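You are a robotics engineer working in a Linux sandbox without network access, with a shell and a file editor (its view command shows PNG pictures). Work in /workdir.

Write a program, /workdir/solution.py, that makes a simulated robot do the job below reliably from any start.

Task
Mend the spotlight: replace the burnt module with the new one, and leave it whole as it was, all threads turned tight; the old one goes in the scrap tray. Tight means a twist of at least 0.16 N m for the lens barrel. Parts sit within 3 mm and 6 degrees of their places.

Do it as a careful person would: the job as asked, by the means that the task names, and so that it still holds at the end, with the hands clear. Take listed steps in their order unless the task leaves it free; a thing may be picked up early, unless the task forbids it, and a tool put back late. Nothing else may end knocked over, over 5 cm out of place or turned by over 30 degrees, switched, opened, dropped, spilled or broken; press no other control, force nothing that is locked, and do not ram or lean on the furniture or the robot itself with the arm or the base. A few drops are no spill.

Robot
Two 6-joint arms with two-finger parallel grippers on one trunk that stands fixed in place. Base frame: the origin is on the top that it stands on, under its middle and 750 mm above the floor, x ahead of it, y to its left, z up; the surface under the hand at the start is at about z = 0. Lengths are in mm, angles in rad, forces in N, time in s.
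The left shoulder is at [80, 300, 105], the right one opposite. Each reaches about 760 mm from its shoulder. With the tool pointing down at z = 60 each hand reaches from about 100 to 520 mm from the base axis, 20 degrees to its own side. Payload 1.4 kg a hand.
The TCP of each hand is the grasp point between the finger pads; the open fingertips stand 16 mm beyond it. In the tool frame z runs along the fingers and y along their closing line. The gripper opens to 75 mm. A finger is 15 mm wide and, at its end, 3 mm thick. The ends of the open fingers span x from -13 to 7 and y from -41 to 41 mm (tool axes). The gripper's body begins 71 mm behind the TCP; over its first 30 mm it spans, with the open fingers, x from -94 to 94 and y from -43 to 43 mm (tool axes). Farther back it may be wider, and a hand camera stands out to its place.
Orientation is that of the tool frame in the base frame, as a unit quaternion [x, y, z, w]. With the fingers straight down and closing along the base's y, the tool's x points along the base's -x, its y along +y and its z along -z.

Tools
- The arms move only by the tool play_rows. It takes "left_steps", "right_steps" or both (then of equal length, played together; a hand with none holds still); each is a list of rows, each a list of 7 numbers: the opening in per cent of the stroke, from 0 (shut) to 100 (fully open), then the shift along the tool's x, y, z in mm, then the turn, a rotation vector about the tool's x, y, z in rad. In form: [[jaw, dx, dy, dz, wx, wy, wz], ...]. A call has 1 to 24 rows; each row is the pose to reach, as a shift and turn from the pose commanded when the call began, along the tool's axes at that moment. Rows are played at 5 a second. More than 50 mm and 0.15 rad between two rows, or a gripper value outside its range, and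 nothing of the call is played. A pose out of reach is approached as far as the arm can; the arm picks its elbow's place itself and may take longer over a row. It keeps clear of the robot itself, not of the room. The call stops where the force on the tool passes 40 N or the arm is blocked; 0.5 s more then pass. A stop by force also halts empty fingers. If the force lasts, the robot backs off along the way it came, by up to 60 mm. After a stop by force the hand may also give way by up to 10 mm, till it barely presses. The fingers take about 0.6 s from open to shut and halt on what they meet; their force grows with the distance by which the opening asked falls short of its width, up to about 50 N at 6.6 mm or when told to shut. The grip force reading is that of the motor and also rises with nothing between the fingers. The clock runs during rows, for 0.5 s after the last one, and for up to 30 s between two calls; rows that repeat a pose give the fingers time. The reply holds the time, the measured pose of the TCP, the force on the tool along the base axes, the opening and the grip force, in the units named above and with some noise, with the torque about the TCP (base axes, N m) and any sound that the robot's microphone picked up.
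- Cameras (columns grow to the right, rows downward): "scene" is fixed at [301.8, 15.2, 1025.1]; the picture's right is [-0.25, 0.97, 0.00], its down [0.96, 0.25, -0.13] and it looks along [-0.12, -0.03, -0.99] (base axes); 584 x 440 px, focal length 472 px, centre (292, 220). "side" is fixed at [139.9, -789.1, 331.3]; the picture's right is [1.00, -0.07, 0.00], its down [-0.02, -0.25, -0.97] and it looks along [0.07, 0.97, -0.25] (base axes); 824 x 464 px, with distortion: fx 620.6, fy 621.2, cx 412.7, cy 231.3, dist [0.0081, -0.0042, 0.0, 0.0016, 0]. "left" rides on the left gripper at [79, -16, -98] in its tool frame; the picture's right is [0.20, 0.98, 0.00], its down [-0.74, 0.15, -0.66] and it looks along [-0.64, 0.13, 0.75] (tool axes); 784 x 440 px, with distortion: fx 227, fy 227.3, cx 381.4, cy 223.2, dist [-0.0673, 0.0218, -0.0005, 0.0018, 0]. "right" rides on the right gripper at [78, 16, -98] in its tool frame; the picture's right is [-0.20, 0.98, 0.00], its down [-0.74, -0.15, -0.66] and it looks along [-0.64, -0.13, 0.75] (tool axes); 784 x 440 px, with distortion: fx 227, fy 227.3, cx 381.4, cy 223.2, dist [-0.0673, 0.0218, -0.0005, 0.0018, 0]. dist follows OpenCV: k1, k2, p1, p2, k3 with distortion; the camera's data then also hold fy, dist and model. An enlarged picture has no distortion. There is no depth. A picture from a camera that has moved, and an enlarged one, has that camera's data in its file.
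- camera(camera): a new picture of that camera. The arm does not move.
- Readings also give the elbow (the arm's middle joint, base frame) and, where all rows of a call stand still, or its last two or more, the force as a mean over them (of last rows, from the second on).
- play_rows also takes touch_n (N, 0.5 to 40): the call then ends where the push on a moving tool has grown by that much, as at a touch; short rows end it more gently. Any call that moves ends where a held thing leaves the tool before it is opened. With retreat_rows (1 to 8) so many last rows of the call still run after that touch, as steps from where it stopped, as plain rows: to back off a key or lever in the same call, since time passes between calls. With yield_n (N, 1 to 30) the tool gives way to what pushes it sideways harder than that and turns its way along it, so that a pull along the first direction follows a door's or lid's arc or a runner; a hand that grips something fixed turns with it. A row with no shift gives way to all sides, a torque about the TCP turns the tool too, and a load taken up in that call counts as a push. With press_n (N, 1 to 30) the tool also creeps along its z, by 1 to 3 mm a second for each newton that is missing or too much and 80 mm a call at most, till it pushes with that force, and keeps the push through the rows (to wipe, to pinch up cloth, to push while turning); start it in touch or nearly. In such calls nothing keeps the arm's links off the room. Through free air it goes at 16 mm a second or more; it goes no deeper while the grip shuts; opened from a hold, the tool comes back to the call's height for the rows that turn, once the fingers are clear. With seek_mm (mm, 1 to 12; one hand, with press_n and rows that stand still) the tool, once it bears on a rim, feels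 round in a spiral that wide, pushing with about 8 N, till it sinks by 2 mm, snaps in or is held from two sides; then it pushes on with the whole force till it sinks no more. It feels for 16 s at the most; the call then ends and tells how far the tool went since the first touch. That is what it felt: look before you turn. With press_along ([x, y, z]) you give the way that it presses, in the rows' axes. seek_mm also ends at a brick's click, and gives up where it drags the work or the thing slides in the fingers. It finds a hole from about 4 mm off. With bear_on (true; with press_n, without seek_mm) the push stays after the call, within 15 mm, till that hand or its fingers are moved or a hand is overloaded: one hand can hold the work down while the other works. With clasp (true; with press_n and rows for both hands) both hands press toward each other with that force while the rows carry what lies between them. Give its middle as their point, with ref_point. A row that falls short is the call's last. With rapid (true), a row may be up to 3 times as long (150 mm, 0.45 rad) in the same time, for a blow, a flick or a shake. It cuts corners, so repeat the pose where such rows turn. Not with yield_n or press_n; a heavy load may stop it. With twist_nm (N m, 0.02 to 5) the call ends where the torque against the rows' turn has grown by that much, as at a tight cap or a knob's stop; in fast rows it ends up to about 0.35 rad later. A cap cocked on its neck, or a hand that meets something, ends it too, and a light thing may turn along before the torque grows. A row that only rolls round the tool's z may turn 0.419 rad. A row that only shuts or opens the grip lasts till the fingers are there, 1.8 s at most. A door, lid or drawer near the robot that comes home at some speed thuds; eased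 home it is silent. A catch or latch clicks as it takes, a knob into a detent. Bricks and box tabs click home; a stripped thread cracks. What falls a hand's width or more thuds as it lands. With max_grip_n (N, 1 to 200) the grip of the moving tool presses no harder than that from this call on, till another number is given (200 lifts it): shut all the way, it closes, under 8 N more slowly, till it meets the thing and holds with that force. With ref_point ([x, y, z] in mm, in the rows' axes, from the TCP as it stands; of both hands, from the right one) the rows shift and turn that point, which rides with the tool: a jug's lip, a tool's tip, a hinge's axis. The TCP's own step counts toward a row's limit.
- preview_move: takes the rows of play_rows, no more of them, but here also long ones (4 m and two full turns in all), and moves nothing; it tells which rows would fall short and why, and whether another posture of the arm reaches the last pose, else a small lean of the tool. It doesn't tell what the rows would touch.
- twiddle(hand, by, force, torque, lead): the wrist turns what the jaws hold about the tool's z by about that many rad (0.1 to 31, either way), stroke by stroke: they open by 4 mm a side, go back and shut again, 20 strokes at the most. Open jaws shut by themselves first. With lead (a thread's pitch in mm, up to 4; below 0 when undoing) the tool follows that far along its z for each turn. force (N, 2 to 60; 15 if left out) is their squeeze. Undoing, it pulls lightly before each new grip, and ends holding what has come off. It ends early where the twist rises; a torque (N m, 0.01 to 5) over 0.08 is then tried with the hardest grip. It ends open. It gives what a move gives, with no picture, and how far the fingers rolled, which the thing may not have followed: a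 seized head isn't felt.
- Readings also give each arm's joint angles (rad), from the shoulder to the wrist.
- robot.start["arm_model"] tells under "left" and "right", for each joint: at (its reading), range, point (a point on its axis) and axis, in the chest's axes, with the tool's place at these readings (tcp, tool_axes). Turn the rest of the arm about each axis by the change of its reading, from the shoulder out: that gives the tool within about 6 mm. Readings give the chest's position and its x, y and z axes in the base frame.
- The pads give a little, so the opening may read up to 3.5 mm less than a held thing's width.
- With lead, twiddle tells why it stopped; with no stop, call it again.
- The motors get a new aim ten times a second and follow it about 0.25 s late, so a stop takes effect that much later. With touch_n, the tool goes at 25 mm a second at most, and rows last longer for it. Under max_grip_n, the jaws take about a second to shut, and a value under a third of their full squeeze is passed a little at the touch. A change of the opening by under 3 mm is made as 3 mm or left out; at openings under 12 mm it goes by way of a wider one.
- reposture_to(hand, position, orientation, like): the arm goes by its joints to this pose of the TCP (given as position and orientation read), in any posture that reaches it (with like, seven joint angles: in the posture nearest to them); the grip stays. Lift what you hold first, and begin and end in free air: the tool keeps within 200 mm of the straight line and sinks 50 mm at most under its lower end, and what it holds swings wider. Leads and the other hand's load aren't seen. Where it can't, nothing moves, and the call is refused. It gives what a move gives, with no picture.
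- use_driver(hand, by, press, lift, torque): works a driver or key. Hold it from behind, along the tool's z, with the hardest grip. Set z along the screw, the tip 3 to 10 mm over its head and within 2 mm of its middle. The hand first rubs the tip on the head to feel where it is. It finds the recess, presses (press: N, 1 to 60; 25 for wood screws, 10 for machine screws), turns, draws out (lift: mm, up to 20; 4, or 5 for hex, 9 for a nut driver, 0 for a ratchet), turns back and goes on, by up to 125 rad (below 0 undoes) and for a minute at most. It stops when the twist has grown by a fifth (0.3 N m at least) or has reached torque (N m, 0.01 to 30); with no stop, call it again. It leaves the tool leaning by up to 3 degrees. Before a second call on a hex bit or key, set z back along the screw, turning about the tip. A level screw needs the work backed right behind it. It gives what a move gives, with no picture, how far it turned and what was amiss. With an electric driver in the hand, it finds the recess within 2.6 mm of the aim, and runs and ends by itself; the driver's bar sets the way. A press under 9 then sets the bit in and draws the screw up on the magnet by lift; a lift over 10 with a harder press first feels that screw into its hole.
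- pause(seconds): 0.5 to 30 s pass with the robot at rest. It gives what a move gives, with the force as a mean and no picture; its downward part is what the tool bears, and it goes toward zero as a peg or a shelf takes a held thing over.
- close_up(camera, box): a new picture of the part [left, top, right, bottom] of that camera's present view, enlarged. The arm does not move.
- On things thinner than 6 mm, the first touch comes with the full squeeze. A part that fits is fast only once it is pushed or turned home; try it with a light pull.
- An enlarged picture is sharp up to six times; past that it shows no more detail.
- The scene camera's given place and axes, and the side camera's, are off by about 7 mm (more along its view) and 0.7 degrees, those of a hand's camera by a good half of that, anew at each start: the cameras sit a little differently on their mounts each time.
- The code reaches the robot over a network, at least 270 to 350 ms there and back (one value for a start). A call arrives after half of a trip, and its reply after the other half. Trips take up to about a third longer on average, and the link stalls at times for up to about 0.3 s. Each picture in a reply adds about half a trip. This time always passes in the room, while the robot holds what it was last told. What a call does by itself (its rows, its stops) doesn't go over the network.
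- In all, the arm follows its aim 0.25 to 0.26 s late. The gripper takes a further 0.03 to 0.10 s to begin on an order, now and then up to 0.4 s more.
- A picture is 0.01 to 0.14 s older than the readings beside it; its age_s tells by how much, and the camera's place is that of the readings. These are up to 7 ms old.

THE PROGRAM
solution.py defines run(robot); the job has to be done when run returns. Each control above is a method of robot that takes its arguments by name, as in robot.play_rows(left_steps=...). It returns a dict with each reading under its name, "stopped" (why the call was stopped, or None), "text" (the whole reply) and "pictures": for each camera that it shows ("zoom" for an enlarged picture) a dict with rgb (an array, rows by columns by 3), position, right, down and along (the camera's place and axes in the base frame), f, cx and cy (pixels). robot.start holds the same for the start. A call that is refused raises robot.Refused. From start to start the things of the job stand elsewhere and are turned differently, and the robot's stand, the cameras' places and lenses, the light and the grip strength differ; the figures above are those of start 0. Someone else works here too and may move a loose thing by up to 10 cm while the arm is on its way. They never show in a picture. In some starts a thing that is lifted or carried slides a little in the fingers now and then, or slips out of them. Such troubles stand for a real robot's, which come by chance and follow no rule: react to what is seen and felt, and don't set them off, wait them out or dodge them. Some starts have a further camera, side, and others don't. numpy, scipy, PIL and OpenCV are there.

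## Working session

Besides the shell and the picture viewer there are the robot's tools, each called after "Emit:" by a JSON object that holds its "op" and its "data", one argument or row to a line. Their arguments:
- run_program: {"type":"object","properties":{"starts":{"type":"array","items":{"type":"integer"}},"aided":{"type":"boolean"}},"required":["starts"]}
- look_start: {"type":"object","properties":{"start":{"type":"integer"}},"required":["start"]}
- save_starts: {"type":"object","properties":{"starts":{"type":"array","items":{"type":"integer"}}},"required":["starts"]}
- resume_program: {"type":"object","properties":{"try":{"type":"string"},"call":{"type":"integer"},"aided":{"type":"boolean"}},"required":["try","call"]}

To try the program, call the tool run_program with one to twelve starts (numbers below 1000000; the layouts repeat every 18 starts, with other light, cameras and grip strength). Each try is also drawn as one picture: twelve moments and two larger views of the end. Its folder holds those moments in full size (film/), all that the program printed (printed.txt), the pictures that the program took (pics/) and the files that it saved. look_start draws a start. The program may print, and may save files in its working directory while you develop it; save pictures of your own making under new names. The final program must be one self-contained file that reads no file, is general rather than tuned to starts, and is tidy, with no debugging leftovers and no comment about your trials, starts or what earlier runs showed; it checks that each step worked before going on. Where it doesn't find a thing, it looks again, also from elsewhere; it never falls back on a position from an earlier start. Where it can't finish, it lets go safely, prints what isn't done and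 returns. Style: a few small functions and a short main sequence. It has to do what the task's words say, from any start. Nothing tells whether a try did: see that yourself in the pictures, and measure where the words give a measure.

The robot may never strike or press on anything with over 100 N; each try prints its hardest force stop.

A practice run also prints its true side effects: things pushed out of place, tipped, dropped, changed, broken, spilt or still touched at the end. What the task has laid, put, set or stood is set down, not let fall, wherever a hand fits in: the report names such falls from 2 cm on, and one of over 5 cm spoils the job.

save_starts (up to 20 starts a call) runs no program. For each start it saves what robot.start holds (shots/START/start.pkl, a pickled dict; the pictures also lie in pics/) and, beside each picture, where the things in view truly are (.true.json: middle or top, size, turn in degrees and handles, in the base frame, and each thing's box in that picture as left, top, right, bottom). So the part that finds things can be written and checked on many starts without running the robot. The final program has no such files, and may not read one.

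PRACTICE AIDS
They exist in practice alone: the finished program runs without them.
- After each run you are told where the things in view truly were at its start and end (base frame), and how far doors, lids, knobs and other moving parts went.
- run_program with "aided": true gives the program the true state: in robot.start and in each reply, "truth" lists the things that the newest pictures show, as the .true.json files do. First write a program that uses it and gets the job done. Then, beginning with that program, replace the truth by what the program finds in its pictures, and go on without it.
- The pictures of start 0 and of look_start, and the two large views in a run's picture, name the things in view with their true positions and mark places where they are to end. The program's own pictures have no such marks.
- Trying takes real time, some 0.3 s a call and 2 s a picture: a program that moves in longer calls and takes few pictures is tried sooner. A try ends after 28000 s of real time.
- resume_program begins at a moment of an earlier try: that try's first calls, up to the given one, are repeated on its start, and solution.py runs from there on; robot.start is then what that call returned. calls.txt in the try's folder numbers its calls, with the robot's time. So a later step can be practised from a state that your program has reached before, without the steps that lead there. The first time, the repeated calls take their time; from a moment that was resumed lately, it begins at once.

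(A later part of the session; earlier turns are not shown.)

```bash
cd /workdir && cat src/d_bench.py
```

```text
# ---------------------------------------------------------------- the table from above

CELL = 2.0
GRID = np.mgrid[0:640:CELL, -480:480:CELL, 0:1].reshape(3, 320, 480).transpose(1, 2, 0)
TABLE = np.array([78.0, 113.0, 98.0])


def top_view(shot, z):
    """The picture laid onto a level grid, with its colours matched to the table's."""
    points = apply(inv(shot.pose), GRID + z * UP)
    pixels = shot.pixels(points)
    view = shot.sample(pixels) + 1
    view[(points[..., 2] < 20) | ((pixels < 0) | (pixels > shot.size)).any(-1)] = 0
    green = (view[..., 1] > 1.15 * view[..., 0]) & (view[..., 1] > view[..., 2])
    return view * TABLE / np.median(view[green], axis=0) if green.any() else view


def is_green(view):
    return (view[..., 1] > 1.22 * view[..., 0]) & (view[..., 1] > view[..., 2])


def is_table(view):
    """Green, and about as bright as the table round it: the shiny cup mirrors the colour."""
    level = np.where(is_green(view), view[..., 1], TABLE[1]).clip(1, 255).astype(np.uint8)
    return is_green(view) & (abs(np.log(level / cv2.medianBlur(level, 41))) < 0.3)


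def is_tray(view, redness=1.45):
    return (view[..., 0] > redness * view[..., 1]) & (view[..., 2] > 0.75 * view[..., 1])


def distance_to(T):
    return norm(GRID[..., :2] - T[:2, 3], axis=-1)


def square_reach(points, T):
    """How far points lie from the middle of a square at pose T, measured along its sides."""
    return abs(apply(inv(T), points)[..., :2]).max(-1)


def cell_of(T):
    return tuple(np.clip((T[:2, 3] - GRID[0, 0, :2]) // CELL, 0, [319, 479]).astype(int))


def best_place(score):
    return GRID[np.unravel_index(score.argmax(), score.shape)]


def room_in(mask):
    return CELL * cv2.distanceTransform(np.pad(mask, 1).astype(np.uint8), cv2.DIST_L2, 5)[1:-1, 1:-1]


def filled(mask, cells):
    return cv2.morphologyEx(mask.astype(np.uint8), cv2.MORPH_CLOSE, np.ones((cells, cells))) > 0


def mean_over(image, mask):
    return cv2.filter2D(image.astype(np.float32), -1, (mask / mask.sum()).astype(np.float32))


def roundness(view, radius):
    """How fully a circle of this radius, drawn about each cell, runs along edges."""
    slopes = ((np.gradient(view, axis=0) + 1j * np.gradient(view, axis=1)) ** 2).mean(-1)
    way = (GRID[:41, :41] - GRID[20, 20] + 1e-3) @ [1, -1j, 0]
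    ring = (abs(abs(way) - radius) < 2) * (way / abs(way)) ** 2
    return fftconvolve(slopes / (abs(slopes) + 9), ring / abs(ring).sum(), "same").real


def find_body(shot):
    """The spotlight's foot: a dark square with bare table all round."""
    view, patch, found = top_view(shot, 15), GRID[:111, :111] - GRID[55, 55], []
    bare = is_green(view)
    dark = ~bare & ~is_tray(view) & (view.max(-1) < 110) & (view[..., 2] < 1.5 * view[..., 0])
    for yaw in np.radians(np.arange(0, 90, 3)):
        reach = square_reach(patch, upright(0 * UP, yaw))
        score = (mean_over(dark, (reach > 48) & (reach < 66))
                 * mean_over(bare, (reach > 66) & (reach < 78)))
        found.append((score.max(), upright(best_place(score), yaw)))
    score, T = max(found, key=itemgetter(0))
    dev('find body', score, T[:2, 3])  #DEV
    return T if score > 0.5 else None


def find_tray(shot):
    """The middle of the red tray's floor, whatever lies in it."""
    room = room_in(filled(is_tray(top_view(shot, 24)), 25))
    dev('find tray', room.max(), GRID[room > room.max() - 5].mean(0))  #DEV
    return upright(GRID[room > room.max() - 5].mean(0) + 4 * UP) if room.max() > 40 else None


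def find_part(shot, part, taken):
    """A patch of the part's colour and size, at both foot and top, with a round rim."""
    foot, top = (top_view(shot, share * part.height) for share in (0.1, 0.9))
    solid = [filled(~is_table(view) & ~is_tray(view, 1.8), 3) for view in (foot, top)]
    solid = solid[0] & solid[1] & ~taken
    reach = norm(GRID[:61, :61] - GRID[30, 30], axis=-1) - part.radius
    score = mean_over(solid, reach < 0) - mean_over(solid, (reach > 7) & (reach < 17))
    tint = np.log((mean_over(top, reach < -3) + 10) / np.add(part.colour, 10))
    score += roundness(top, part.radius) - 0.2 * abs(tint.mean(-1)) - 4 * tint.std(-1)
    if part.pose is not None:
        score -= np.clip(distance_to(part.pose) - 120, 0, 200) / 1000
    dev('find', part.name, score.max(), best_place(score), mean_over(top, reach < -3)[np.unravel_index(score.argmax(), score.shape)], 'next', score[distance_to(upright(best_place(score))) > 40].max())  #DEV
    return upright(best_place(score)) if score.max() > 1.0 else None


def find_newcomer(shot, was_bare, lost_at):
    """The largest patch that used to be bare table, by preference near where a part was lost."""
    room = room_in(was_bare & ~is_table(top_view(shot, 15)))
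    dev('newcomer', room.max(), best_place(room - distance_to(upright(lost_at)) / 100))  #DEV
    return upright(best_place(room - distance_to(upright(lost_at)) / 100)) if room.max() > 6 else None


# ---------------------------------------------------------------- the things, and ways to get at them

HEADINGS = np.radians(np.arange(-90, 91, 15))
LEANS = np.radians([20, 30, 10])
FAR_FORWARD, FAR_BACK = 0.66, -0.52    # the farthest leans with the fingers at the table
CROSSWISE = -0.6                       # a held part that needs more lean back lies across the hand
TIPPED, LYING = 0.25, 0.9              # from these tilts on, a part is askew, or on its side
FINGER_BALLS = [(0, 31, 6, 10), (0, 38, 6, 10), (0, 45, -40, 15), (-45, 40, -35, 13), (-90, 42, -50, 12)]
HAND_BALLS = np.array([(x, side * y, z, radius) for side in (-1, 1)
                       for x, y, z, radius in FINGER_BALLS + [(0, 40, -90, 30)]]
                      + [(45, 0, -95, 25), (80, 0, -95, 28), (0, 0, -160, 38), (-70, 0, -165, 35)])


class Thing:
    """Its pose is that of the middle of its foot; its seat is that height on the spotlight."""

    def __init__(self, name, shape, radius, height, seat=0.0, grip_z=0.0, grip_n=0, colour=None):
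        self.name, self.shape, self.radius, self.height = name, shape, radius, height
        self.seat, self.grip_z, self.grip_n, self.colour = seat, grip_z, grip_n, colour
        self.hull = np.vstack([rim(radius, z, n=16)[:, :3] for z in (0, height)])
        self.pose, self.fallen = None, False

    def plain_shape(self, eye):
        """Its outer wall alone, which looks alike from both ends."""
        return tube_shape(eye, self.radius, MODULE_WALL if self.shape is burnt_shape else self.height)

    def end_for_end(self, T):
        return T @ pose(FLIP, self.height * UP)

    def lowest(self, T):
        return min(apply(T, self.hull), key=itemgetter(2))

    def leaning(self, point, tilt, heading):
        """The pose in which it rests at the level of a point, with its middle over it."""
        rise = self.height / 2 * np.cos(tilt) + self.radius * np.sin(tilt)
        return (upright(point + rise * UP, heading) @ pose(rot([0, -tilt, 0]))
                @ upright(-self.height / 2 * UP))

    def settled(self, T):
        """How it comes to lie when let go at T: it rocks on its rim, to stand or onto its side."""
        tilt, hinge, pivot = tilt_of(T), np.cross(UP, T[:3, 2]), self.lowest(T)
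        R = rot((np.pi / 2 * (tilt > LYING) - tilt) * hinge / (norm(hinge) + 1e-9))
        return pose(R, pivot - R @ pivot) @ T


class Bench:
    """A part is in the stack on the spotlight, lies loose, or is held by the arm in use. One that
    has slipped counts as the top of the stack until it is found."""

    def __init__(self, robot):
        self.robot, self.arms = robot, [Arm(robot, "right"), Arm(robot, "left")]
        self.body = Thing("spotlight", body_shape, 38, 62)
        self.tray = Thing("scrap tray", None, 80, 24)
        self.barrel = Thing("lens barrel", barrel_shape, 27, 58.1, 62, 38, 25, (61, 64, 63))
        self.cup = Thing("reflector cup", cup_shape, 20, 22.2, 85, 22, 8, (57, 68, 63))
        self.burnt = Thing("burnt module", burnt_shape, 19, 17, 74, 21, 20, (77, 57, 40))
        self.new = Thing("new module", new_shape, 19, 17, 74, 21, 20, (192, 187, 155))
        self.tubes = self.cup, self.barrel
        self.stack, self.loose = [self.burnt, self.cup, self.barrel], [self.new]
        self.arm = self.held = self.grasp = self.lost_at = None
        self.scene = self.taken = self.bare = self.was_bare = self.in_tray = self.clutter = None
        self.setbacks, self.chance = 0, np.random.default_rng(0)

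    def top(self):
        """The height of the spotlight as it stands now."""
        return max([PIN_TOP] + [part.seat + part.height for part in self.stack])

    def clear_height(self, part=None):
        """At this height the hand passes over the spotlight, however far a held part slides down."""
        others = [other.seat + other.height for other in self.stack if other is not part]
        hanging = part.height + 6 if part else 0
        return max(max([PIN_TOP] + others) + hanging, self.top() + 15) + FINGER_REACH

    def rest(self, arm, swing=0.7):
        """Take an arm out to its side, where it hides nothing."""
        goal = arm.from_polar([swing * np.sign(arm.points[0, 1]), 260, 160, 0, -0.05, 0])
        if norm(goal[:3, 3] - arm.where()[:3, 3]) > 40:
            arm.travel(goal, self.clear_height(self.held))

    def lose(self, part, place):
        """Note that a part is missing from a place; only one is sought at a time."""
        if self.lost_at is None and place is not None:
            self.loose = [other for other in self.loose if other is not part]
            self.stack = [other for other in self.stack if other is not part] + [part]
            self.held, self.lost_at, part.fallen = None, place[:3, 3], True

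    def sightings(self, finder, *arguments):
        """Where a thing shows in the scene camera's picture, and then in one from each empty hand."""
        yield finder(self.scene, *arguments)
        for arm, other in (self.arms, self.arms[::-1]):
            if not (self.held and arm is self.arm):
                self.rest(other)
                inward = -np.sign(arm.points[0, 1])
                arm.travel(arm.from_polar([0.3 * inward, 240, 180, 0.4 * inward, -0.2, 0]), 180)
                shot = arm.picture(GRID[::40, ::40].reshape(-1, 3))
                self.rest(arm)
                yield finder(shot, *arguments)

    def locate(self, thing, finder, *arguments):
        for place in self.sightings(finder, *arguments):
            if place is not None:
                return place
        if thing in self.loose and not self.held:
            self.lose(thing, thing.pose)
        raise Trouble(f"the {thing.name} is not in sight")

    def survey(self):
        """Find all the things anew."""
        for arm in self.arms:
            self.rest(arm)
        box = [0, 0, *self.robot.start["pictures"]["scene"]["rgb"].shape[1::-1]]
        reply = self.robot.close_up(camera="scene", box=box)
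        self.scene = Shot(reply["pictures"]["zoom"])
        dev_survey(self, reply)  #DEV
        body, old = self.locate(self.body, find_body), self.body.pose
        if old is None or norm(gap(body, old)[:2]) > 6 or abs(wrap(gap(body, old)[5], np.pi / 2)) > 0.1:
            self.body.pose = body
        self.tray.pose = self.locate(self.tray, find_tray)
        self.taken, eye = square_reach(GRID, body) < 74, self.scene.pose[:3, 3]
        for arm in self.arms:
            sight = apply(arm.where(), arm.mount[:3, 3]) - eye
            self.taken |= distance_to(upright(eye - sight * eye[2] / sight[2])) < 45
        for part in sorted(self.loose, key=lambda part: part is self.cup):
            part.pose = self.locate(part, find_part, part, self.taken)
            self.taken |= distance_to(part.pose) < part.radius + 0.3 * part.height + 4
        for part in self.stack:
            part.pose = at_height(self.body.pose, part.seat)
        self.map_table()

    def map_table(self):
        """Note where the table is bare, where the tray is, and where unknown things stand."""
        view = top_view(self.scene, 15)
        dev_image('survey', view)  #DEV
        self.bare = is_table(view)
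        if self.lost_at is None:
            self.was_bare = self.bare
        self.in_tray = filled(is_tray(view), 25) & (distance_to(self.tray.pose) < 110)
        wall = self.in_tray & (room_in(self.in_tray) < 5)
        self.tray.hull = GRID[wall][::5] + 28 * UP - self.tray.pose[:3, 3]
        other = ~is_green(view) & ~self.taken & (room_in(~self.in_tray) > 8)
        for arm in self.arms:
            other &= distance_to(upright(arm.points[0])) > 110
        depth = room_in(other)[::4, ::4]
        slope = 2.4 if self.setbacks > 2 else 75    # at need the hand may lean over their very feet
        self.clutter = (GRID[::4, ::4] + slope * depth[..., None] * UP)[depth > 4]

    def on_body(self, place):
        return norm(place[:2, 3] - self.body.pose[:2, 3]) < 30

    def obstacles(self, place):
        """The upper outlines of all that stands on the table, but for what is at the place."""
        plate = GRID[:66:5, :66:5].reshape(-1, 3) - GRID[0, 0] + [-65, -65, PLATE_TOP]
        others = [thing for thing in [self.body, self.tray] + self.stack + self.loose
                  if norm(thing.pose[:2, 3] - place[:2]) > 30]
        clutter = self.clutter[norm(self.clutter[:, :2] - place[:2], axis=1) > 55]
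        feet = [rim(50, 130, n=24)[:, :3] + arm.points[0] * [1, 1, 0] for arm in self.arms]
        return np.vstack([clutter, apply(self.body.pose, plate), *feet]
                         + [apply(thing.pose, thing.hull) for thing in others])

    def ease(self, arm, point, heading, lean, height):
        """From 1 down to -1: how well the hand can be at the point, and come there from a height."""
        goal, tops = hand_pose(point, heading, lean), self.obstacles(point)
        away = apply(goal, HAND_BALLS[:, :3])[:, None] - tops
        room = (np.maximum(norm(away[..., :2], axis=-1), away[..., 2]) - HAND_BALLS[:, 3:]).min()
        swing = abs(wrap(heading - arm.bearing(goal)))
        if room < 0 or swing > 1.65:
            return -1.0
        reach = min(arm.margin(goal) / 0.3, arm.margin(at_height(goal, height)) / 0.15)
        return max(-1, min(1, room / 15, reach) * (1 - 0.1 * swing))

    def best_heading(self, arm, point, lean, height, headings=None):
        if headings is None:
            headings = arm.bearing(upright(point)) + HEADINGS
        return max((self.ease(arm, point, heading, lean, height), heading) for heading in headings)

    def lookout(self, point):
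        """The arm, heading and lean for a look with the hand at a point."""
        for lean in (LEANS[0], FAR_FORWARD):
            ways = {arm: self.best_heading(arm, point, lean, self.clear_height()) for arm in self.arms}
            arm = max(ways, key=lambda arm: ways[arm][0] * (1 + 0.5 * (arm is self.arm)))
            if ways[arm][0] > 0:
                return arm, ways[arm][1], lean
        raise Trouble("no hand can get there for a look")

    def headings(self, arm, part):
        """A part that has tipped is taken from the side to which it leans, or if it can, the other."""
        if tilt_of(part.pose) < TIPPED:
            return arm.bearing(part.pose) + HEADINGS
        x, y, z = part.pose[:3, 2]
        headings = np.arctan2(-y, -x) + np.array([0, -0.18, 0.18]) / np.hypot(x, y)
        return np.r_[headings, headings + np.pi] if z > np.cos(LYING) else headings

    def plan(self, part, target=None, keyed=False, leans=LEANS):
        """The arm, heading and lean that suit both taking the part and putting it at the target.
        After a setback chance has a say, so that the same way is not tried over and over."""
        lying, source, plans = tilt_of(part.pose) > LYING, apply(part.pose, part.grip_z * UP), []
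        height = self.clear_height(None if lying else part)
        for arm in self.arms:
            for cost, lean in zip((0, 0.2, 0.25), LEANS[1:2] if lying else leans):
                cost += 0.1 * (arm is not self.arm) + norm(source - arm.points[0]) / 1000
                put = 1.0
                if target is not None:
                    point = target[:3, 3] + part.grip_z * UP
                    put = self.best_heading(arm, point, lean, height)[0]
                for heading in self.headings(arm, part):
                    take = self.ease(arm, source, heading, lean, height)
                    if take <= 0:
                        continue
                    if keyed:
                        turned = heading + yaw_of(target) - yaw_of(part.pose)
                        put = self.best_heading(arm, point, lean, height, (turned, turned + np.pi))[0]
                    luck = 0.1 * self.setbacks * self.chance.random()
                    plans.append((min(take, put if put > 0 else -1) - cost + luck, arm, heading, lean))
        if not plans and leans is LEANS:
            part.pose = part.end_for_end(part.pose) if lying else part.pose
            return self.plan(part, target, keyed, [FAR_FORWARD])
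        if not plans:
            raise Trouble(f"no hand can get at the {part.name}")
        dev('plan', part.name, [(round(p[0], 2), p[1].side, round(np.degrees(p[2])), round(np.degrees(p[3]))) for p in sorted(plans, key=lambda p: -p[0])[:3]])  #DEV
        return max(plans, key=itemgetter(0))[1:]

    def free_spots(self, arms):
        """Places on the bare table, best first: well clear of everything and easy for the arms."""
        free = self.bare.copy()
        for part in self.loose:
            free &= distance_to(part.pose) > part.radius + 10
        room = room_in(free)
        stretch = np.max([abs(distance_to(upright(arm.points[0])) - 320) for arm in arms], axis=0)
        score = np.minimum(room, 85) - 0.5 * np.maximum(stretch - 70, 0)
        score -= 0.08 * distance_to(self.body.pose) + 100 * (GRID[..., 0] < 170) + 1000 * (room < 40)
        while score.max() > -1000:
            place = upright(best_place(score))
            yield place
            score[distance_to(place) < 35] = -1000
```

```bash
cd /workdir && cat src/a_geom.py src/c_arm.py
```

```text
"""Mend the spotlight: swap its burnt module for the new one and close it tight again.

The scene camera gives rough places. Exact places come from the hand cameras, by fitting each
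thing's edges to an enlarged picture; the same fits correct the arms' own pose readings.
Lengths are in mm, angles in rad, forces in N. A pose is a 4 x 4 matrix.
"""
from contextlib import suppress
from operator import itemgetter

import cv2
import numpy as np
from numpy.linalg import inv, norm
from scipy.signal import fftconvolve
from scipy.spatial.transform import Rotation

UP = np.array([0.0, 0.0, 1.0])
FLIP = np.diag([-1.0, 1.0, -1.0])    # the tool's axes with the fingers straight down
PLATE_TOP = 26.0                     # of the spotlight's square foot
NECK_TOP, PIN_TOP = 74.0, 81.0       # heights on its body
THREAD_TOP = 68.0                    # where the barrel rests before its thread takes
PIN_OFFSET = 14.5                    # the pins and the modules' holes, from the axis
MODULE_WALL = 11.0                   # the height of a module without its dome
PITCH = 2.0                          # of the barrel's thread
TIGHT = 0.35                         # N m as read: the 0.16 asked for, and ample for joint friction
FINGER_REACH = 17.5                  # how far a leaning fingertip hangs below the TCP


class Trouble(Exception):
    """A step did not work."""


# ---------------------------------------------------------------- poses

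def pose(rotation=np.eye(3), position=(0, 0, 0)):
    return np.vstack([np.c_[rotation, np.asarray(position, float)], [0, 0, 0, 1]])


def rot(vector):
    return Rotation.from_rotvec(vector).as_matrix()


def upright(position, yaw=0.0):
    return pose(rot(yaw * UP), position)


def yaw_of(T):
    return np.arctan2(-T[0, 1], T[1, 1])


def tilt_of(T):
    return np.arccos(np.clip(T[2, 2], -1, 1))


def at_height(T, z):
    return pose(T[:3, :3], [T[0, 3], T[1, 3], z])


def apply(T, points):
    return np.asarray(points, float) @ T[:3, :3].T + T[:3, 3]


def gap(A, B):
    """The shift and the turn, along the base axes, that take pose B to pose A."""
    return np.r_[A[:3, 3] - B[:3, 3], Rotation.from_matrix(A[:3, :3] @ B[:3, :3].T).as_rotvec()]


def nudge(T, change):
    return pose(rot(change[3:]) @ T[:3, :3], T[:3, 3] + change[:3])


def wrap(angle, period=2 * np.pi):
    return (angle + period / 2) % period - period / 2


def hand_pose(point, heading, lean):
    """The tool with a point between its fingertips; they lean toward the heading."""
    facing = rot(heading * UP)
    return pose(facing @ rot([0, -lean, 0]) @ FLIP, point - 2.5 * facing[:, 0])


# ---------------------------------------------------------------- the arms

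class Arm:
    """One arm with its hand camera. Its soft joints make the pose reading inexact, so a Kalman
    filter keeps six joint offsets and a local pose offset, taught by what the camera sees."""

    JOINTS = [0, 1, 3, 4, 5, 6]

    def __init__(self, robot, side):
        self.robot, self.side = robot, side
        model, chest = robot.start["arm_model"][side], robot.start["chest position"]
        self.zero, self.limits, self.axes, points = (
            np.array(model[key])[self.JOINTS] for key in ("at", "range", "axis", "point"))
        self.points = points + chest
        self.tool = pose(Rotation.from_matrix(np.array(model["tool_axes"]).T).as_matrix(),
                         np.add(model["tcp"], chest))
        upper, fore = np.diff(self.points[1:4], axis=0)
        straight = self.zero[2] - np.arccos(upper @ fore / norm(upper) / norm(fore))
        self.limits[2, 0] = straight + 0.35
        self.note(robot.start)
        self.command, self.jaw, self.calibrated = self.reading, 100.0, False
        self.lens = robot.start["pictures"][side]
        self.mount = inv(self.reading) @ Shot(self.lens).pose
        self.forget()

    def note(self, reply):
        get = lambda name: reply[f"{self.side}_{name}"]
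        self.reading = pose(Rotation.from_quat(get("orientation")).as_matrix(), get("position"))
        self.angles = np.array(get("joint angles"))[self.JOINTS]
        self.opening, self.twist = get("opening"), get("moment")[2]
        self.reply, self.force = reply, get("force")  #DEV

    def forward(self, angles):
        """The tool's pose and its Jacobian."""
        T, points, axes = pose(), [], []
        for axis, point, R in zip(self.axes, self.points, rot(self.axes * (angles - self.zero)[:, None])):
            points.append(apply(T, point))
            axes.append(T[:3, :3] @ axis)
            T = T @ pose(R, point - R @ point)
        T = T @ self.tool
        return T, np.c_[np.cross(axes, T[:3, 3] - points), axes].T

    def solve(self, goal):
        """Joint angles that reach the goal, or None."""
        angles, scale = self.zero.copy(), np.repeat([1 / 300, 1], 3)
        angles[0] = self.bearing(goal)
        for _ in range(16):
            T, J = self.forward(angles)
            miss, J = gap(goal, T) * scale, J * scale[:, None]
            if abs(miss).max() < 1e-3:
                return angles
            change = np.linalg.solve(J.T @ J + 1e-4 * np.eye(6), J.T @ miss)
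            angles += change * min(1, 0.5 / abs(change).max())
        return None

    def margin(self, goal):
        """How far the joints stay from their limits, and the camera from the shoulder."""
        angles = self.solve(goal)
        if angles is None:
            return -1.0
        room = (norm(apply(goal, self.mount[:3, 3]) - self.points[1]) - 85) / 100
        return min(room, *(angles - self.limits[:, 0]), *(self.limits[:, 1] - angles))

    def bearing(self, T):
        return np.arctan2(T[1, 3] - self.points[0, 1], T[0, 3] - self.points[0, 0])

    def polar(self, T):
        """Bearing, radius and height from the arm's foot; heading from the bearing, dip, roll."""
        bearing = self.bearing(T)
        angles = Rotation.from_matrix(rot(-bearing * UP) @ T[:3, :3] @ FLIP).as_euler("ZYX")
        return np.r_[bearing, norm(T[:2, 3] - self.points[0, :2]), T[2, 3], angles]

    def from_polar(self, values):
        bearing, radius, z, *angles = values
        return (upright(self.points[0] * [1, 1, 0], bearing)
                @ pose(Rotation.from_euler("ZYX", angles).as_matrix() @ FLIP, [radius, 0, z]))

    def forget(self):
        self.offsets, self.taught_at = np.zeros(12), self.angles
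        self.doubt = np.diag(np.r_[np.full(6, 0.02), 15, 15, 3, 0.01, 0.01, 0.03] ** 2)

    def effect(self, angles):
        return np.c_[self.forward(angles)[1], np.eye(6)]

    def where(self):
        return nudge(self.reading, self.effect(self.angles) @ self.offsets)

    def aim(self, goal):
        """The reading at which the tool is truly at the goal."""
        angles = self.solve(goal)
        return nudge(goal, -self.effect(self.angles if angles is None else angles) @ self.offsets)

    def learn(self, true_pose):
        moved = min(1, 2 * norm(self.angles - self.taught_at)) + 0.05
        self.doubt[6:, 6:] += np.diag(np.repeat([2, 0.006], 3) ** 2) * moved
        H, noise = self.effect(self.angles), np.diag(np.repeat([0.1, 0.003], 3) ** 2)
        gain = self.doubt @ H.T @ inv(H @ self.doubt @ H.T + noise)
        self.offsets = self.offsets + gain @ gap(true_pose, self.where())
        self.doubt, self.taught_at = self.doubt - gain @ H @ self.doubt, self.angles

    def play(self, commands, **options):
        """Run through commanded poses; with options for it, tell whether the move ended early."""
        for k in range(0, len(commands), 24):
            batch = commands[k:k + 24]
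            rows = [[self.jaw, *gap(inv(self.command) @ T, pose()).tolist()] for T in batch]
            reply = self.robot.play_rows(**{f"{self.side}_steps": rows}, **options)
            self.note(reply)
            dev_play(self, batch, options)  #DEV
            self.command = self.reading
            if "left the tool" in reply["text"]:
                raise Trouble(f"the part slipped from the {self.side} hand")
            if reply["stopped"] or "out of reach" in reply["text"]:
                if options:
                    return True
                raise Trouble(f"the {self.side} arm did not get where it was sent")
            self.command = batch[-1]
        return False

    def line(self, start, end, step=35):
        a, b = self.polar(start), self.polar(end)
        way, spin = norm((b - a)[:3] * [max(a[1], b[1]), 1, 1]), abs(b - a)[[0, 3, 4, 5]].sum()
        count = int(max(way / step, spin / 0.12)) + 1
        return [self.from_polar(values) for values in np.linspace(a, b, count + 1)[1:]]

    def shift(self, change, step=15, **options):
        """Move the command by a change, so that the joints keep the lag that they have."""
        end = nudge(self.command, np.pad(change, (0, 6 - len(change))))
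        return self.play(self.line(self.command, end, step) + [end], **options)

    def creep(self, goal, across, up):
        """Close in on a pose by slow steps: the joints stick, and then slip by a few mm."""
        for gain in [1] + [0.7] * 11:
            miss = gap(goal, self.where())
            if norm(miss[:2]) < across and abs(miss[2]) < up and norm(miss[3:]) < 0.02:
                return
            self.shift(gain * miss, 1.5)
            if self.command[2, 3] < self.reading[2, 3] - 14:
                raise Trouble(f"something is in the way of the {self.side} hand")

    def eased(self, stop):
        """The command for a stop on the way. Where the joints need it, the fingers lean out farther
        and, failing that, turn toward the arm's bearing."""
        ways = []
        for lean, turn in ((0, 1), (0.12, 1), (0.25, 1), (0.25, 0.6), (0.25, 0.2)):
            command = self.aim(self.from_polar(stop * [1, 1, 1, turn, 1, 1] - [0, 0, 0, 0, lean, 0]))
            ways.append((min(self.margin(command), 0.05) - 0.05 * (turn < 1), command))
        return max(ways, key=itemgetter(0))[1]

    def travel(self, goal, height):
        """Rise, swing round at the nearer radius, clear of what stands farther out, and sink."""
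        a, b = self.polar(self.where()), self.polar(goal)
        stops = np.array([a, a, a, b, b])
        stops[:, 2] = np.maximum([min(height, 100)] + [height] * 4, stops[:, 2] * [1, 1, 0, 0, 1])
        stops[:, 4] = np.minimum(stops[:, 4], -0.05)
        stops[2:4, 1] = np.clip(stops[2:4, 1], 230, max(230, min(a[1], b[1])))
        if norm(goal[:2, 3] - self.where()[:2, 3]) < 60:
            stops = stops[[0, 1, 4]]
        commands = [self.command]
        for stop in stops:
            commands += self.line(commands[-1], self.eased(stop))
        commands += self.line(commands[-1], self.aim(goal))
        self.play(commands[1:] + commands[-1:])

    def open(self, width=75):
        self.jaw = min(100.0, width / 0.75)
        self.play([self.command] * 2)

    def shut(self, force):
        self.jaw = 0.0
        self.play([self.command] * 2, max_grip_n=force)

    def holds(self, part):
        return abs(self.opening + 1 - 2 * part.radius) < 3.5

    def picture(self, points, border=10):
        """An enlarged picture of the given points."""
        camera = self.where() @ self.mount
        seen = apply(inv(camera), points)
        pixels = seen[:, :2] / np.maximum(seen[:, 2:], 20) * self.lens["f"]
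        pixels += [self.lens["cx"], self.lens["cy"]]
        size = np.array(self.lens["rgb"].shape[1::-1])
        low = np.clip(pixels.min(0) - border, 0, size - 40)
        box = np.r_[low, np.clip(pixels.max(0) + border, low + 40, size)].astype(int).tolist()
        reply = self.robot.close_up(camera=self.side, box=box)
        shot = Shot(reply["pictures"]["zoom"])
        shot.pose = camera
        dev_shot(self, shot, reply)  #DEV
        return shot

    def finger_screens(self):
        """Cylinders round the fingers, in the camera's frame."""
        return [(inv(self.mount) @ upright([x, side * (self.opening / 2 + y), 0]), radius, -70, top)
                for side in (-1, 1) for x, y, radius, top in ((2, 3, 7, 17), (-4, 10, 15, 0))]

    def calibrate(self):
        """Find where the camera really sits, from the open fingers in its picture."""
        edges = fingers_shape(self.opening)
        shot, fits = self.picture(apply(self.where(), edges[:, :3]), 22), []
        for depth in range(-15, 16, 5):
            T = upright(depth * UP) @ inv(self.mount)
            T = pose(T[:3, :3], next(shot.guesses(T, lambda eye: edges, 0.1), T)[:3, 3])
            fits.append(shot.fit(T, lambda eye: edges, sway=0.007))
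        T, share = max(fits, key=itemgetter(1))
        dev_draw(T)  #DEV
        dev('mount', self.side, inv(T)[:3, 3], [round(f[1], 2) for f in fits])  #DEV
        self.calibrated = share > 0.7
        if self.calibrated:
            self.mount = inv(T)
```

```bash
cd /workdir && cat src/b_edges.py src/z_dev.py
```

```text
# ---------------------------------------------------------------- what the things look like
# A shape lists the edges seen from an eye, in the thing's own frame. Each row holds a point, the
# tangent, the outward direction and the colour step from outside to inside (zeros: any step).

BRIGHT = np.full(3, 1 / 3)
DARK, ANY = -BRIGHT, np.zeros(3)
NOT_GREEN, YELLOW = np.array([1.0, -1, 0]), np.array([0.4, 0.1, -0.5])


def edge(points, *directions):
    return np.hstack([points] + [np.broadcast_to(d, points.shape) for d in directions])


def rim(radius, z, step=ANY, n=60, x=0.0):
    angle = np.linspace(0, 2 * np.pi, n, endpoint=False)
    out = np.c_[np.cos(angle), np.sin(angle), 0 * angle]
    return edge(out * radius + [x, 0, z], np.cross(UP, out), out, step)


def near(edges, eye, least=0.1):
    """Those edges that face the eye."""
    sight = eye - edges[:, :3]
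    return edges[(sight * edges[:, 6:9]).sum(1) > least * norm(sight[:, :2], axis=1)]


def far(edges, eye):
    return edges[((eye - edges[:, :3]) * edges[:, 6:9]).sum(1) < 0]


def flanks(eye, radius, low, high, step=ANY, n=8, x=0.0):
    """The two outlines of an upright cylinder."""
    middle = np.arctan2(eye[1], eye[0] - x)
    half = np.arccos(min(1, radius / np.hypot(eye[0] - x, eye[1])))
    outs = [rot((middle + side * half) * UP)[:, 0] for side in (-1, 1)]
    line = np.linspace([x, 0, low], [x, 0, high], n)
    return np.vstack([edge(line + radius * out, UP, out, step) for out in outs])


def hidden(points, eye, radius, low, high):
    """Which points an upright cylinder at the origin hides from the eye."""
    sight = eye - points
    ends = (np.array([[low], [high]]) - points[:, 2]) / (sight[:, 2] + 1e-9)
    first, last = np.maximum(ends.min(0), 0), np.minimum(ends.max(0), 1)
    nearest = -(points[:, :2] * sight[:, :2]).sum(1) / ((sight[:, :2] ** 2).sum(1) + 1e-9)
    passing = points[:, :2] + np.clip(nearest, first, last)[:, None] * sight[:, :2]
    return (first < last) & (norm(passing, axis=1) < radius)


def past(edges, eye, *cylinder):
    return edges[~hidden(edges[:, :3], eye, *cylinder)]


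def plate_shape(eye):
    """The far sides of the foot plate, whose upper edges are rounded."""
    edges = []
    for quarter in range(4):
        out, along = rot(quarter * np.pi / 2 * UP)[:, :2].T
        centre = 60.5 * out + 21.3 * UP
        normal = np.cross(eye - centre, along)
        normal *= np.sign(normal @ out) / norm(normal)
        if eye @ out < 65:
            line = np.linspace(-56 * along, 56 * along, 25)
            edges.append(edge(centre + 4.5 * normal + line, along, normal, NOT_GREEN))
    return past(np.vstack(edges), eye, 40, 22, 63)


def body_shape(eye):
    flange = [far(rim(37.6, 61.9, BRIGHT, 96), eye), near(rim(37.85, 61.5, ANY, 96), eye, 0.2),
              near(rim(37.85, 57, ANY, 96), eye, 0.3)]
    neck = [near(rim(21, NECK_TOP), eye, 0), near(rim(21.95, NECK_TOP - 1), eye, 0)]
    return np.vstack([past(np.vstack([plate_shape(eye)] + flange), eye, 23, 63, 75)] + neck)


def pins_shape(eye):
    return np.vstack([flanks(eye, 1.6, NECK_TOP + 1, PIN_TOP - 2, YELLOW, 8, x)
                      for x in (-PIN_OFFSET, PIN_OFFSET)])


def holes_shape(eye):
    holes = [rim(2.1, MODULE_WALL, DARK, 16, x) for x in (-PIN_OFFSET, PIN_OFFSET)]
    return past(np.vstack(holes), eye, 10.6, 11.2, 17.5)


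def module_shape(eye, top, diode):
    return np.vstack([near(rim(19, 0), eye), flanks(eye, 19, 2, 9, ANY, 6),
                      past(rim(19, MODULE_WALL, top), eye, 10.6, 11.2, 17.5), holes_shape(eye),
                      near(rim(10, 16, ANY, 40), eye, 0), rim(7.45, 17, diode, 40)])


def new_shape(eye):
    return module_shape(eye, BRIGHT, YELLOW)


def burnt_shape(eye):
    return module_shape(eye, ANY, ANY)


def tube_shape(eye, radius, height, lip=ANY):
    """A tube from any side; of an end that is seen edge on, only the near half counts."""
    ends = [rim(radius, z, lip) if beyond > 10 else near(rim(radius, z), eye)
            for z, beyond in ((0, -eye[2]), (height, eye[2] - height))]
    return np.vstack(ends + [flanks(eye, radius, 2, height - 2.2)])


def cup_shape(eye):
    return tube_shape(eye, 20, 22.2, BRIGHT)


def barrel_shape(eye):
    if eye[2] < 68:
        return tube_shape(eye, 27, 58.1)
    wall = [near(rim(27, 0, DARK), eye), flanks(eye, 27, 4, 23, DARK), flanks(eye, 27.5, 33, 50, DARK)]
    lip = [near(rim(26.55, 58.1, BRIGHT), eye), far(rim(26.55, 58.1), eye),
           near(rim(22.6, 58.1, BRIGHT), eye, 0.4), far(rim(22.6, 58.1, DARK), eye)]
    return np.vstack(wall + lip + [near(rim(21.7, 55.2, BRIGHT), -eye, 0.5)])


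def fingers_shape(opening):
    lines = [([7, 0, 16], [-3.55, 0, 16], [0, -1, 0]), ([-3.55, 0, 16], [-17.2, 0, 0], [0, -1, 0]),
             ([7, 0, 16], [7.8, 3, 16], UP), ([7.85, 2.8, 15], [7.8, 6.4, -5], [0, 1, 0])]
    one = np.vstack([edge(np.linspace(a, b, 14)[2:-2] + [0, opening / 2, 0],
                          np.subtract(b, a) / norm(np.subtract(b, a)), out, DARK)
                     for a, b, out in lines])
    return np.vstack([one, one * np.r_[np.tile([1, -1, 1], 3), 1, 1, 1]])


# ---------------------------------------------------------------- fitting a shape to a picture

WIDTHS = (16, 10, 6, 4, 3, 2, 2)    # pixels within which a fit seeks its edges, round by round
GOOD_FIT = 0.82                     # with this share of a shape's edges met, the search ends


class Shot:
    """A picture without distortion. Poses that are fitted to it are in its camera's frame."""

    def __init__(self, picture):
        self.image = cv2.GaussianBlur(picture["rgb"].astype(np.float32), (0, 0), 0.8)
        self.size = np.array(self.image.shape[1::-1])
        self.f, self.centre = picture["f"], np.array([picture["cx"], picture["cy"]]) - 0.5
        axes = np.array([picture["right"], picture["down"], picture["along"]]).T
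        self.pose = pose(Rotation.from_matrix(axes).as_matrix(), picture["position"])
        self.rgb = picture["rgb"]  #DEV

    def pixels(self, points):
        return points[..., :2] / points[..., 2:] * self.f + self.centre

    def sample(self, pixels, blur=0):
        image = cv2.GaussianBlur(self.image, (0, 0), blur) if blur else self.image
        return cv2.remap(image, pixels.astype(np.float32), None, cv2.INTER_LINEAR,
                         borderMode=cv2.BORDER_REPLICATE)

    def outline(self, T, shape, screens):
        """The shape's edges that show past the screens, with their pixels and normals."""
        edges = shape(inv(T)[:3, 3])
        points = apply(T, edges[:, :3])
        pixels = self.pixels(points)
        shown = (points[:, 2] > 20) & ((pixels > 3) & (pixels < self.size - 4)).all(1)
        for place, *cylinder in screens:
            shown &= ~hidden(apply(inv(place), points), inv(place)[:3, 3], *cylinder)
        edges, pixels = edges[shown], pixels[shown]
        along, out = (self.pixels(apply(T, edges[:, :3] + 0.1 * edges[:, k:k + 3])) - pixels
                      for k in (3, 6))
        normals = along[:, ::-1] * [1, -1] / (norm(along, axis=1)[:, None] + 1e-9)
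        return edges, pixels, normals * np.sign((out * normals).sum(1))[:, None]

    def steps(self, edges, pixels, normals, width):
        """How far along each normal the likeliest colour step lies, and how clear it is."""
        offsets = np.arange(-width - 1.5, width + 1.6, 0.5)
        line = pixels[:, None] + offsets[:, None] * normals[:, None]
        profile = sum(self.sample(line + k * normals[:, None, ::-1] * [1, -1])
                      for k in (-1.5, 0, 1.5)) / 3
        step = contrast(profile[:, :-4] - profile[:, 4:], edges[:, None, 9:])
        before, here, after, offsets = step[:, :-2], step[:, 1:-1], step[:, 2:], offsets[3:-3]
        peak = (here >= before) & (here > after) & (here > 3)
        score = peak * np.sqrt(np.clip(here, 0, 40)) * np.exp(-0.7 * (offsets / width) ** 2)
        best = np.arange(len(edges)), score.argmax(1)
        fraction = 0.25 * (before - after) / np.minimum(before - 2 * here + after, -1e-6)
        return (offsets + fraction * peak)[best], (peak * np.minimum(here / 12, 1))[best]

    def guesses(self, T, shape, span, screens=()):
        """T swung about the camera, by up to span rad, to the places where its edges match best."""
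        edges, pixels, normals = self.outline(T, shape, screens)
        if len(edges) < 10:
            return
        stride = max(2.0, span * self.f / 20)
        shifts = stride * np.mgrid[-20:21, -20:21].reshape(2, -1).T
        inner, outer, left, right = (
            self.sample(pixels + shifts[:, None] + stride * way, 0.6 * stride)
            for way in (-normals, normals, normals[:, ::-1] * [1, -1], normals[:, ::-1] * [-1, 1]))
        score = contrast(inner - outer, edges[:, 9:]) - contrast(left - right, ANY)
        score = np.clip(score, 0, 15).mean(1)
        for _ in range(3):
            shift = shifts[score.argmax()]
            score[norm(shifts - shift, axis=1) < 3.5 * stride] = 0
            old, new = (np.r_[(pixels.mean(0) + s - self.centre) / self.f, 1] for s in (0, shift))
            yield pose(rot(np.cross(old / norm(old), new / norm(new)))) @ T

    def find(self, T, shape, span, screens):
        """The best fit within span rad of T, or somewhat nearer or farther."""
        best = self.fit(T, shape, screens)
        for scale in (1, 0.95, 1.05, 0.89, 1.12):
            for reach, widths in ((span, WIDTHS), (0.02, WIDTHS[2:])):
                if best[1] > GOOD_FIT:
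                    return best
                start = T if widths is WIDTHS else best[0]
                guesses = self.guesses(pose(start[:3, :3], scale * start[:3, 3]), shape, reach, screens)
                fits = [self.fit(guess, shape, screens, widths) for guess in guesses]
                best = max([best] + fits, key=itemgetter(1))
        return best

    def find_any(self, poses, shape, span, screens, reach):
        """The best fit within reach of the first pose; in a wide search, failing that, of another."""
        best = poses[0], 0.0
        for guess in poses if span > 0.1 else poses[:1]:
            if best[1] <= GOOD_FIT:
                T, share = self.find(guess, shape, span, screens)
                best = max(best, (T, share * (norm(gap(T, guess)[:3]) < reach)), key=itemgetter(1))
        return best

    def spin(self, T, shape, angles):
        """Turn T about its axis by that angle at which small marks stand out most."""
        def match(T):
            edges = shape(inv(T)[:3, 3])
            inner, outer = (self.sample(self.pixels(apply(T, edges[:, :3] + k * edges[:, 6:9]))[None])
                            for k in (-1.0, 1.0))
            return contrast(inner - outer, edges[:, 9:]).mean()
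        return max((T @ upright(0 * UP, angle) for angle in angles), key=match)

    def fit(self, T, shape, screens=(), widths=WIDTHS, sway=0.1):
        """Draw T onto the picture's edges; also give the share of its edges that were met."""
        first, stiffness = T, 1 / np.repeat([15.0, sway], 3) ** 2
        for width in widths:
            edges, pixels, normals = self.outline(T, shape, screens)
            if len(edges) < 10:
                return first, 0.0
            offsets, clear = self.steps(edges, pixels, normals, width)
            found, scale = pixels + offsets[:, None] * normals, max(0.6, width / 4)
            for _ in range(4):
                points = apply(T, edges[:, :3])
                miss = ((found - self.pixels(points)) * normals).sum(1)
                slope = np.c_[normals, -(normals * points[:, :2]).sum(1) / points[:, 2]]
                slope = slope * self.f / points[:, 2:] @ T[:3, :3]
                J = np.c_[slope, np.cross(edges[:, :3], slope)]
                weight = clear / (2 * scale * (1 + (miss / scale) ** 2)) ** 2
                change = np.linalg.solve(
                    J.T @ (J * weight[:, None]) + np.diag(stiffness),
                    J.T @ (weight * miss) + stiffness * gap(inv(T) @ first, pose()))
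                T = T @ nudge(pose(), change)
        dev_fit(self, T, found - normals * miss[:, None], (clear > 0.3) & (abs(miss) < 1.2))  #DEV
        return T, np.sum((clear > 0.3) & (abs(miss) < 1.2)) / max(len(edges), 60)


def contrast(difference, step):
    return np.where(step.any(-1), (difference * step).sum(-1), norm(difference, axis=-1) / 1.7)




# ================================================================ development only
import re, pickle, traceback, time
np.set_printoptions(suppress=True, linewidth=220, precision=2, legacy='1.25')
D = dict(n=0, log=[], truth={}, last=None, clock=0, calls=0)
def fmt(e): return '%s %s' % (e[:3].round(1), np.degrees(e[3:]).round(1))
def dev(*a):
    with open('dev.txt', 'a') as f: print('[%d %.0fs]' % (D['n'], D['clock']), *a, file=f)
def dev_truth(name):
    t = D['truth'].get(name)
    return '' if t is None else 'TRUE %s yaw %s tilt %s z %s' % (t['centre'][:2], t['yaw'], t['tilt'], t['foot_top_z'][0])
def dev_flush():
    if D['last'] is not None:
        shot, im = D['last']; cv2.imwrite('p%03d.jpg' % D['n'], im, [cv2.IMWRITE_JPEG_QUALITY, 85]); D['last'] = None
def dev_shot(arm, shot, reply):
    dev_flush(); D['n'] += 1; D['last'] = (shot, shot.rgb[:, :, ::-1].copy())
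    D['truth'] = {t['name']: t for t in reply.get('truth') or []}
    if KEEP: D['log'].append(dict(n=D['n'], pic=reply['pictures']['zoom'], truth=D['truth'], where=arm.where(), mount=arm.mount, opening=arm.opening, side=arm.side))
def dev_survey(job, reply):
    if KEEP: D['log'].append(dict(n=-len(D['log']) - 1, pic=reply['pictures']['zoom'], truth={t['name']: t for t in reply.get('truth') or []}, loose=[p.name for p in job.loose]))
FITS = {}
def dev_fit(shot, T, u, good): FITS[T.tobytes()] = u, good
def dev_draw(T, im=None):
    if im is None: im = D['last'][1]
    for p, g in zip(*FITS.get(T.tobytes(), ((), ()))): cv2.circle(im, tuple(int(v) for v in np.clip(p, -9, 2000) * 16), 20, (0, 255, 0) if g else (0, 0, 255), -1, cv2.LINE_AA, 4)
    FITS.clear()
def dev_image(name, view): cv2.imwrite('%s%03d.jpg' % (name, D['n']), np.clip(view[:, :, ::-1], 0, 255).astype(np.uint8))
def dev_play(arm, batch, options):
    r = arm.reply; D['clock'] = r['clock']
    extra = [l for l in r['text'].split('\n') if l and not re.match(r'(left|right)_(pos|ori|for|mom|open|fin|joi|elb|mean)|(left|right) joints allow|chest|clock', l)]
    dev('   play', arm.side[0], len(batch), options or '', 'p', arm.where()[:3, 3].round(1), 'lag', fmt(gap(batch[-1], arm.reading)), 'F', arm.force, 'Mz', arm.twist, 'open', arm.opening, *extra)
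KEEP = True
_run = run
def run(robot):
    t = time.time()
    try: _run(robot)
    except Exception: print(traceback.format_exc()[-900:])
    finally:
        dev_flush(); dev('real', time.time() - t)
        if KEEP: pickle.dump(D['log'], open('log.pkl', 'wb'))
RESUME = None
if RESUME:
    _init = Bench.__init__
    def _new(self, robot):
        for c in ('scene', 'left', 'right'): robot.start['pictures'][c] = robot.camera(camera=c)['pictures'][c]
        _init(self, robot); exec(RESUME, globals(), dict(j=self))
    Bench.__init__ = _new
    _attempt = Job.attempt
    def _skip(self, step, part):
        self.skip = getattr(self, 'skip', 0) - 1
        return self.skip >= 0 or _attempt(self, step, part)
    Job.attempt = _skip
```

```bash
cd /workdir && cat after.sh tr.sh; grep -v '   play' runs/051_start109/dev.txt | grep -n -E 'STEP|TROUBLE|DROPPED' | cut -c1-150 | head -50
```

```text
#!/bin/bash
# after.sh RUN_startS pattern count : condensed log after the last drop
grep -E "DROPPED at|TROUBLE|see |newcomer|plan |STEP|out of reach" /workdir/runs/$1/dev.txt | tac | sed "/${2:-DROPPED at}/q" | tac | cut -c1-${4:-150} | head -${3:-30}
#!/bin/bash
# tr.sh RUN_startS K before after
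f=/workdir/runs/$1/dev.txt; n=$(grep -n 'TROUBLE' $f | sed -n "${2:-1}p" | cut -d: -f1); sed -n "$((n-${3:-12})),$((n+${4:-3}))p" $f | cut -c1-${5:-190}
1:[0 0s] STEP take_off lens barrel
44:[20 179s] DROPPED at [ 239.88 -132.31  185.97]
45:[20 179s] TROUBLE DROPPED
55:[21 240s] STEP take_off reflector cup
71:[26 272s] DROPPED at [ 308.9  -327.38   75.85]
72:[26 272s] TROUBLE DROPPED
84:[27 291s] STEP scrap burnt module
101:[32 323s] DROPPED at [188.07 141.94 124.39]
102:[32 323s] TROUBLE DROPPED
127:[42 413s] STEP put_on new module
137:[45 448s] TROUBLE the new module is not where it should be
161:[60 709s] TROUBLE the new module is not to be found
185:[75 1000s] TROUBLE the new module is not to be found
210:[91 1330s] TROUBLE the new module is not to be found
235:[107 1652s] TROUBLE the new module is not to be found
260:[123 1974s] TROUBLE the new module is not to be found
285:[139 2281s] TROUBLE the new module is not to be found
310:[155 2608s] TROUBLE the new module is not to be found
```

```bash
cd /workdir && grep -v '   play' runs/051_start108/dev.txt | grep -n -E 'STEP|TROUBLE|DROPPED' | cut -c1-150 | head -30; grep -v '   play' runs/051_start112/dev.txt | grep -n -E 'STEP|TROUBLE|DROPPED' | cut -c1-150 | head -30
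```

```text
1:[0 0s] STEP take_off lens barrel
46:[21 189s] DROPPED at [277.    74.14 187.16]
47:[21 189s] TROUBLE DROPPED
67:[28 258s] TROUBLE the lens barrel is not where it should be
87:[35 335s] TROUBLE the lens barrel is not where it should be
106:[47 546s] TROUBLE the lens barrel is not to be found
125:[59 745s] TROUBLE the lens barrel is not to be found
144:[71 949s] TROUBLE the lens barrel is not to be found
164:[78 1014s] TROUBLE the lens barrel is not where it should be
184:[85 1089s] TROUBLE the lens barrel is not where it should be
1:[0 0s] STEP take_off lens barrel
46:[21 183s] DROPPED at [ 299.79 -264.92  188.53]
47:[21 183s] TROUBLE DROPPED
57:[25 238s] TROUBLE the part slipped from the right hand
73:[30 342s] STEP take_off reflector cup
89:[35 377s] DROPPED at [ 292.11 -228.3   137.88]
90:[35 377s] TROUBLE DROPPED
117:[45 437s] STEP scrap burnt module
139:[54 485s] STEP put_on new module
176:[70 570s] STEP put_on reflector cup
190:[76 612s] TROUBLE the part slipped from the right hand
201:[79 640s] TROUBLE no hand can get at the reflector cup
209:[81 702s] TROUBLE the reflector cup is not in sight
220:[84 725s] TROUBLE no hand can get at the reflector cup
228:[86 787s] TROUBLE the reflector cup is not in sight
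239:[89 810s] TROUBLE no hand can get at the reflector cup
247:[91 872s] TROUBLE the reflector cup is not in sight
258:[94 896s] TROUBLE no hand can get at the reflector cup
```

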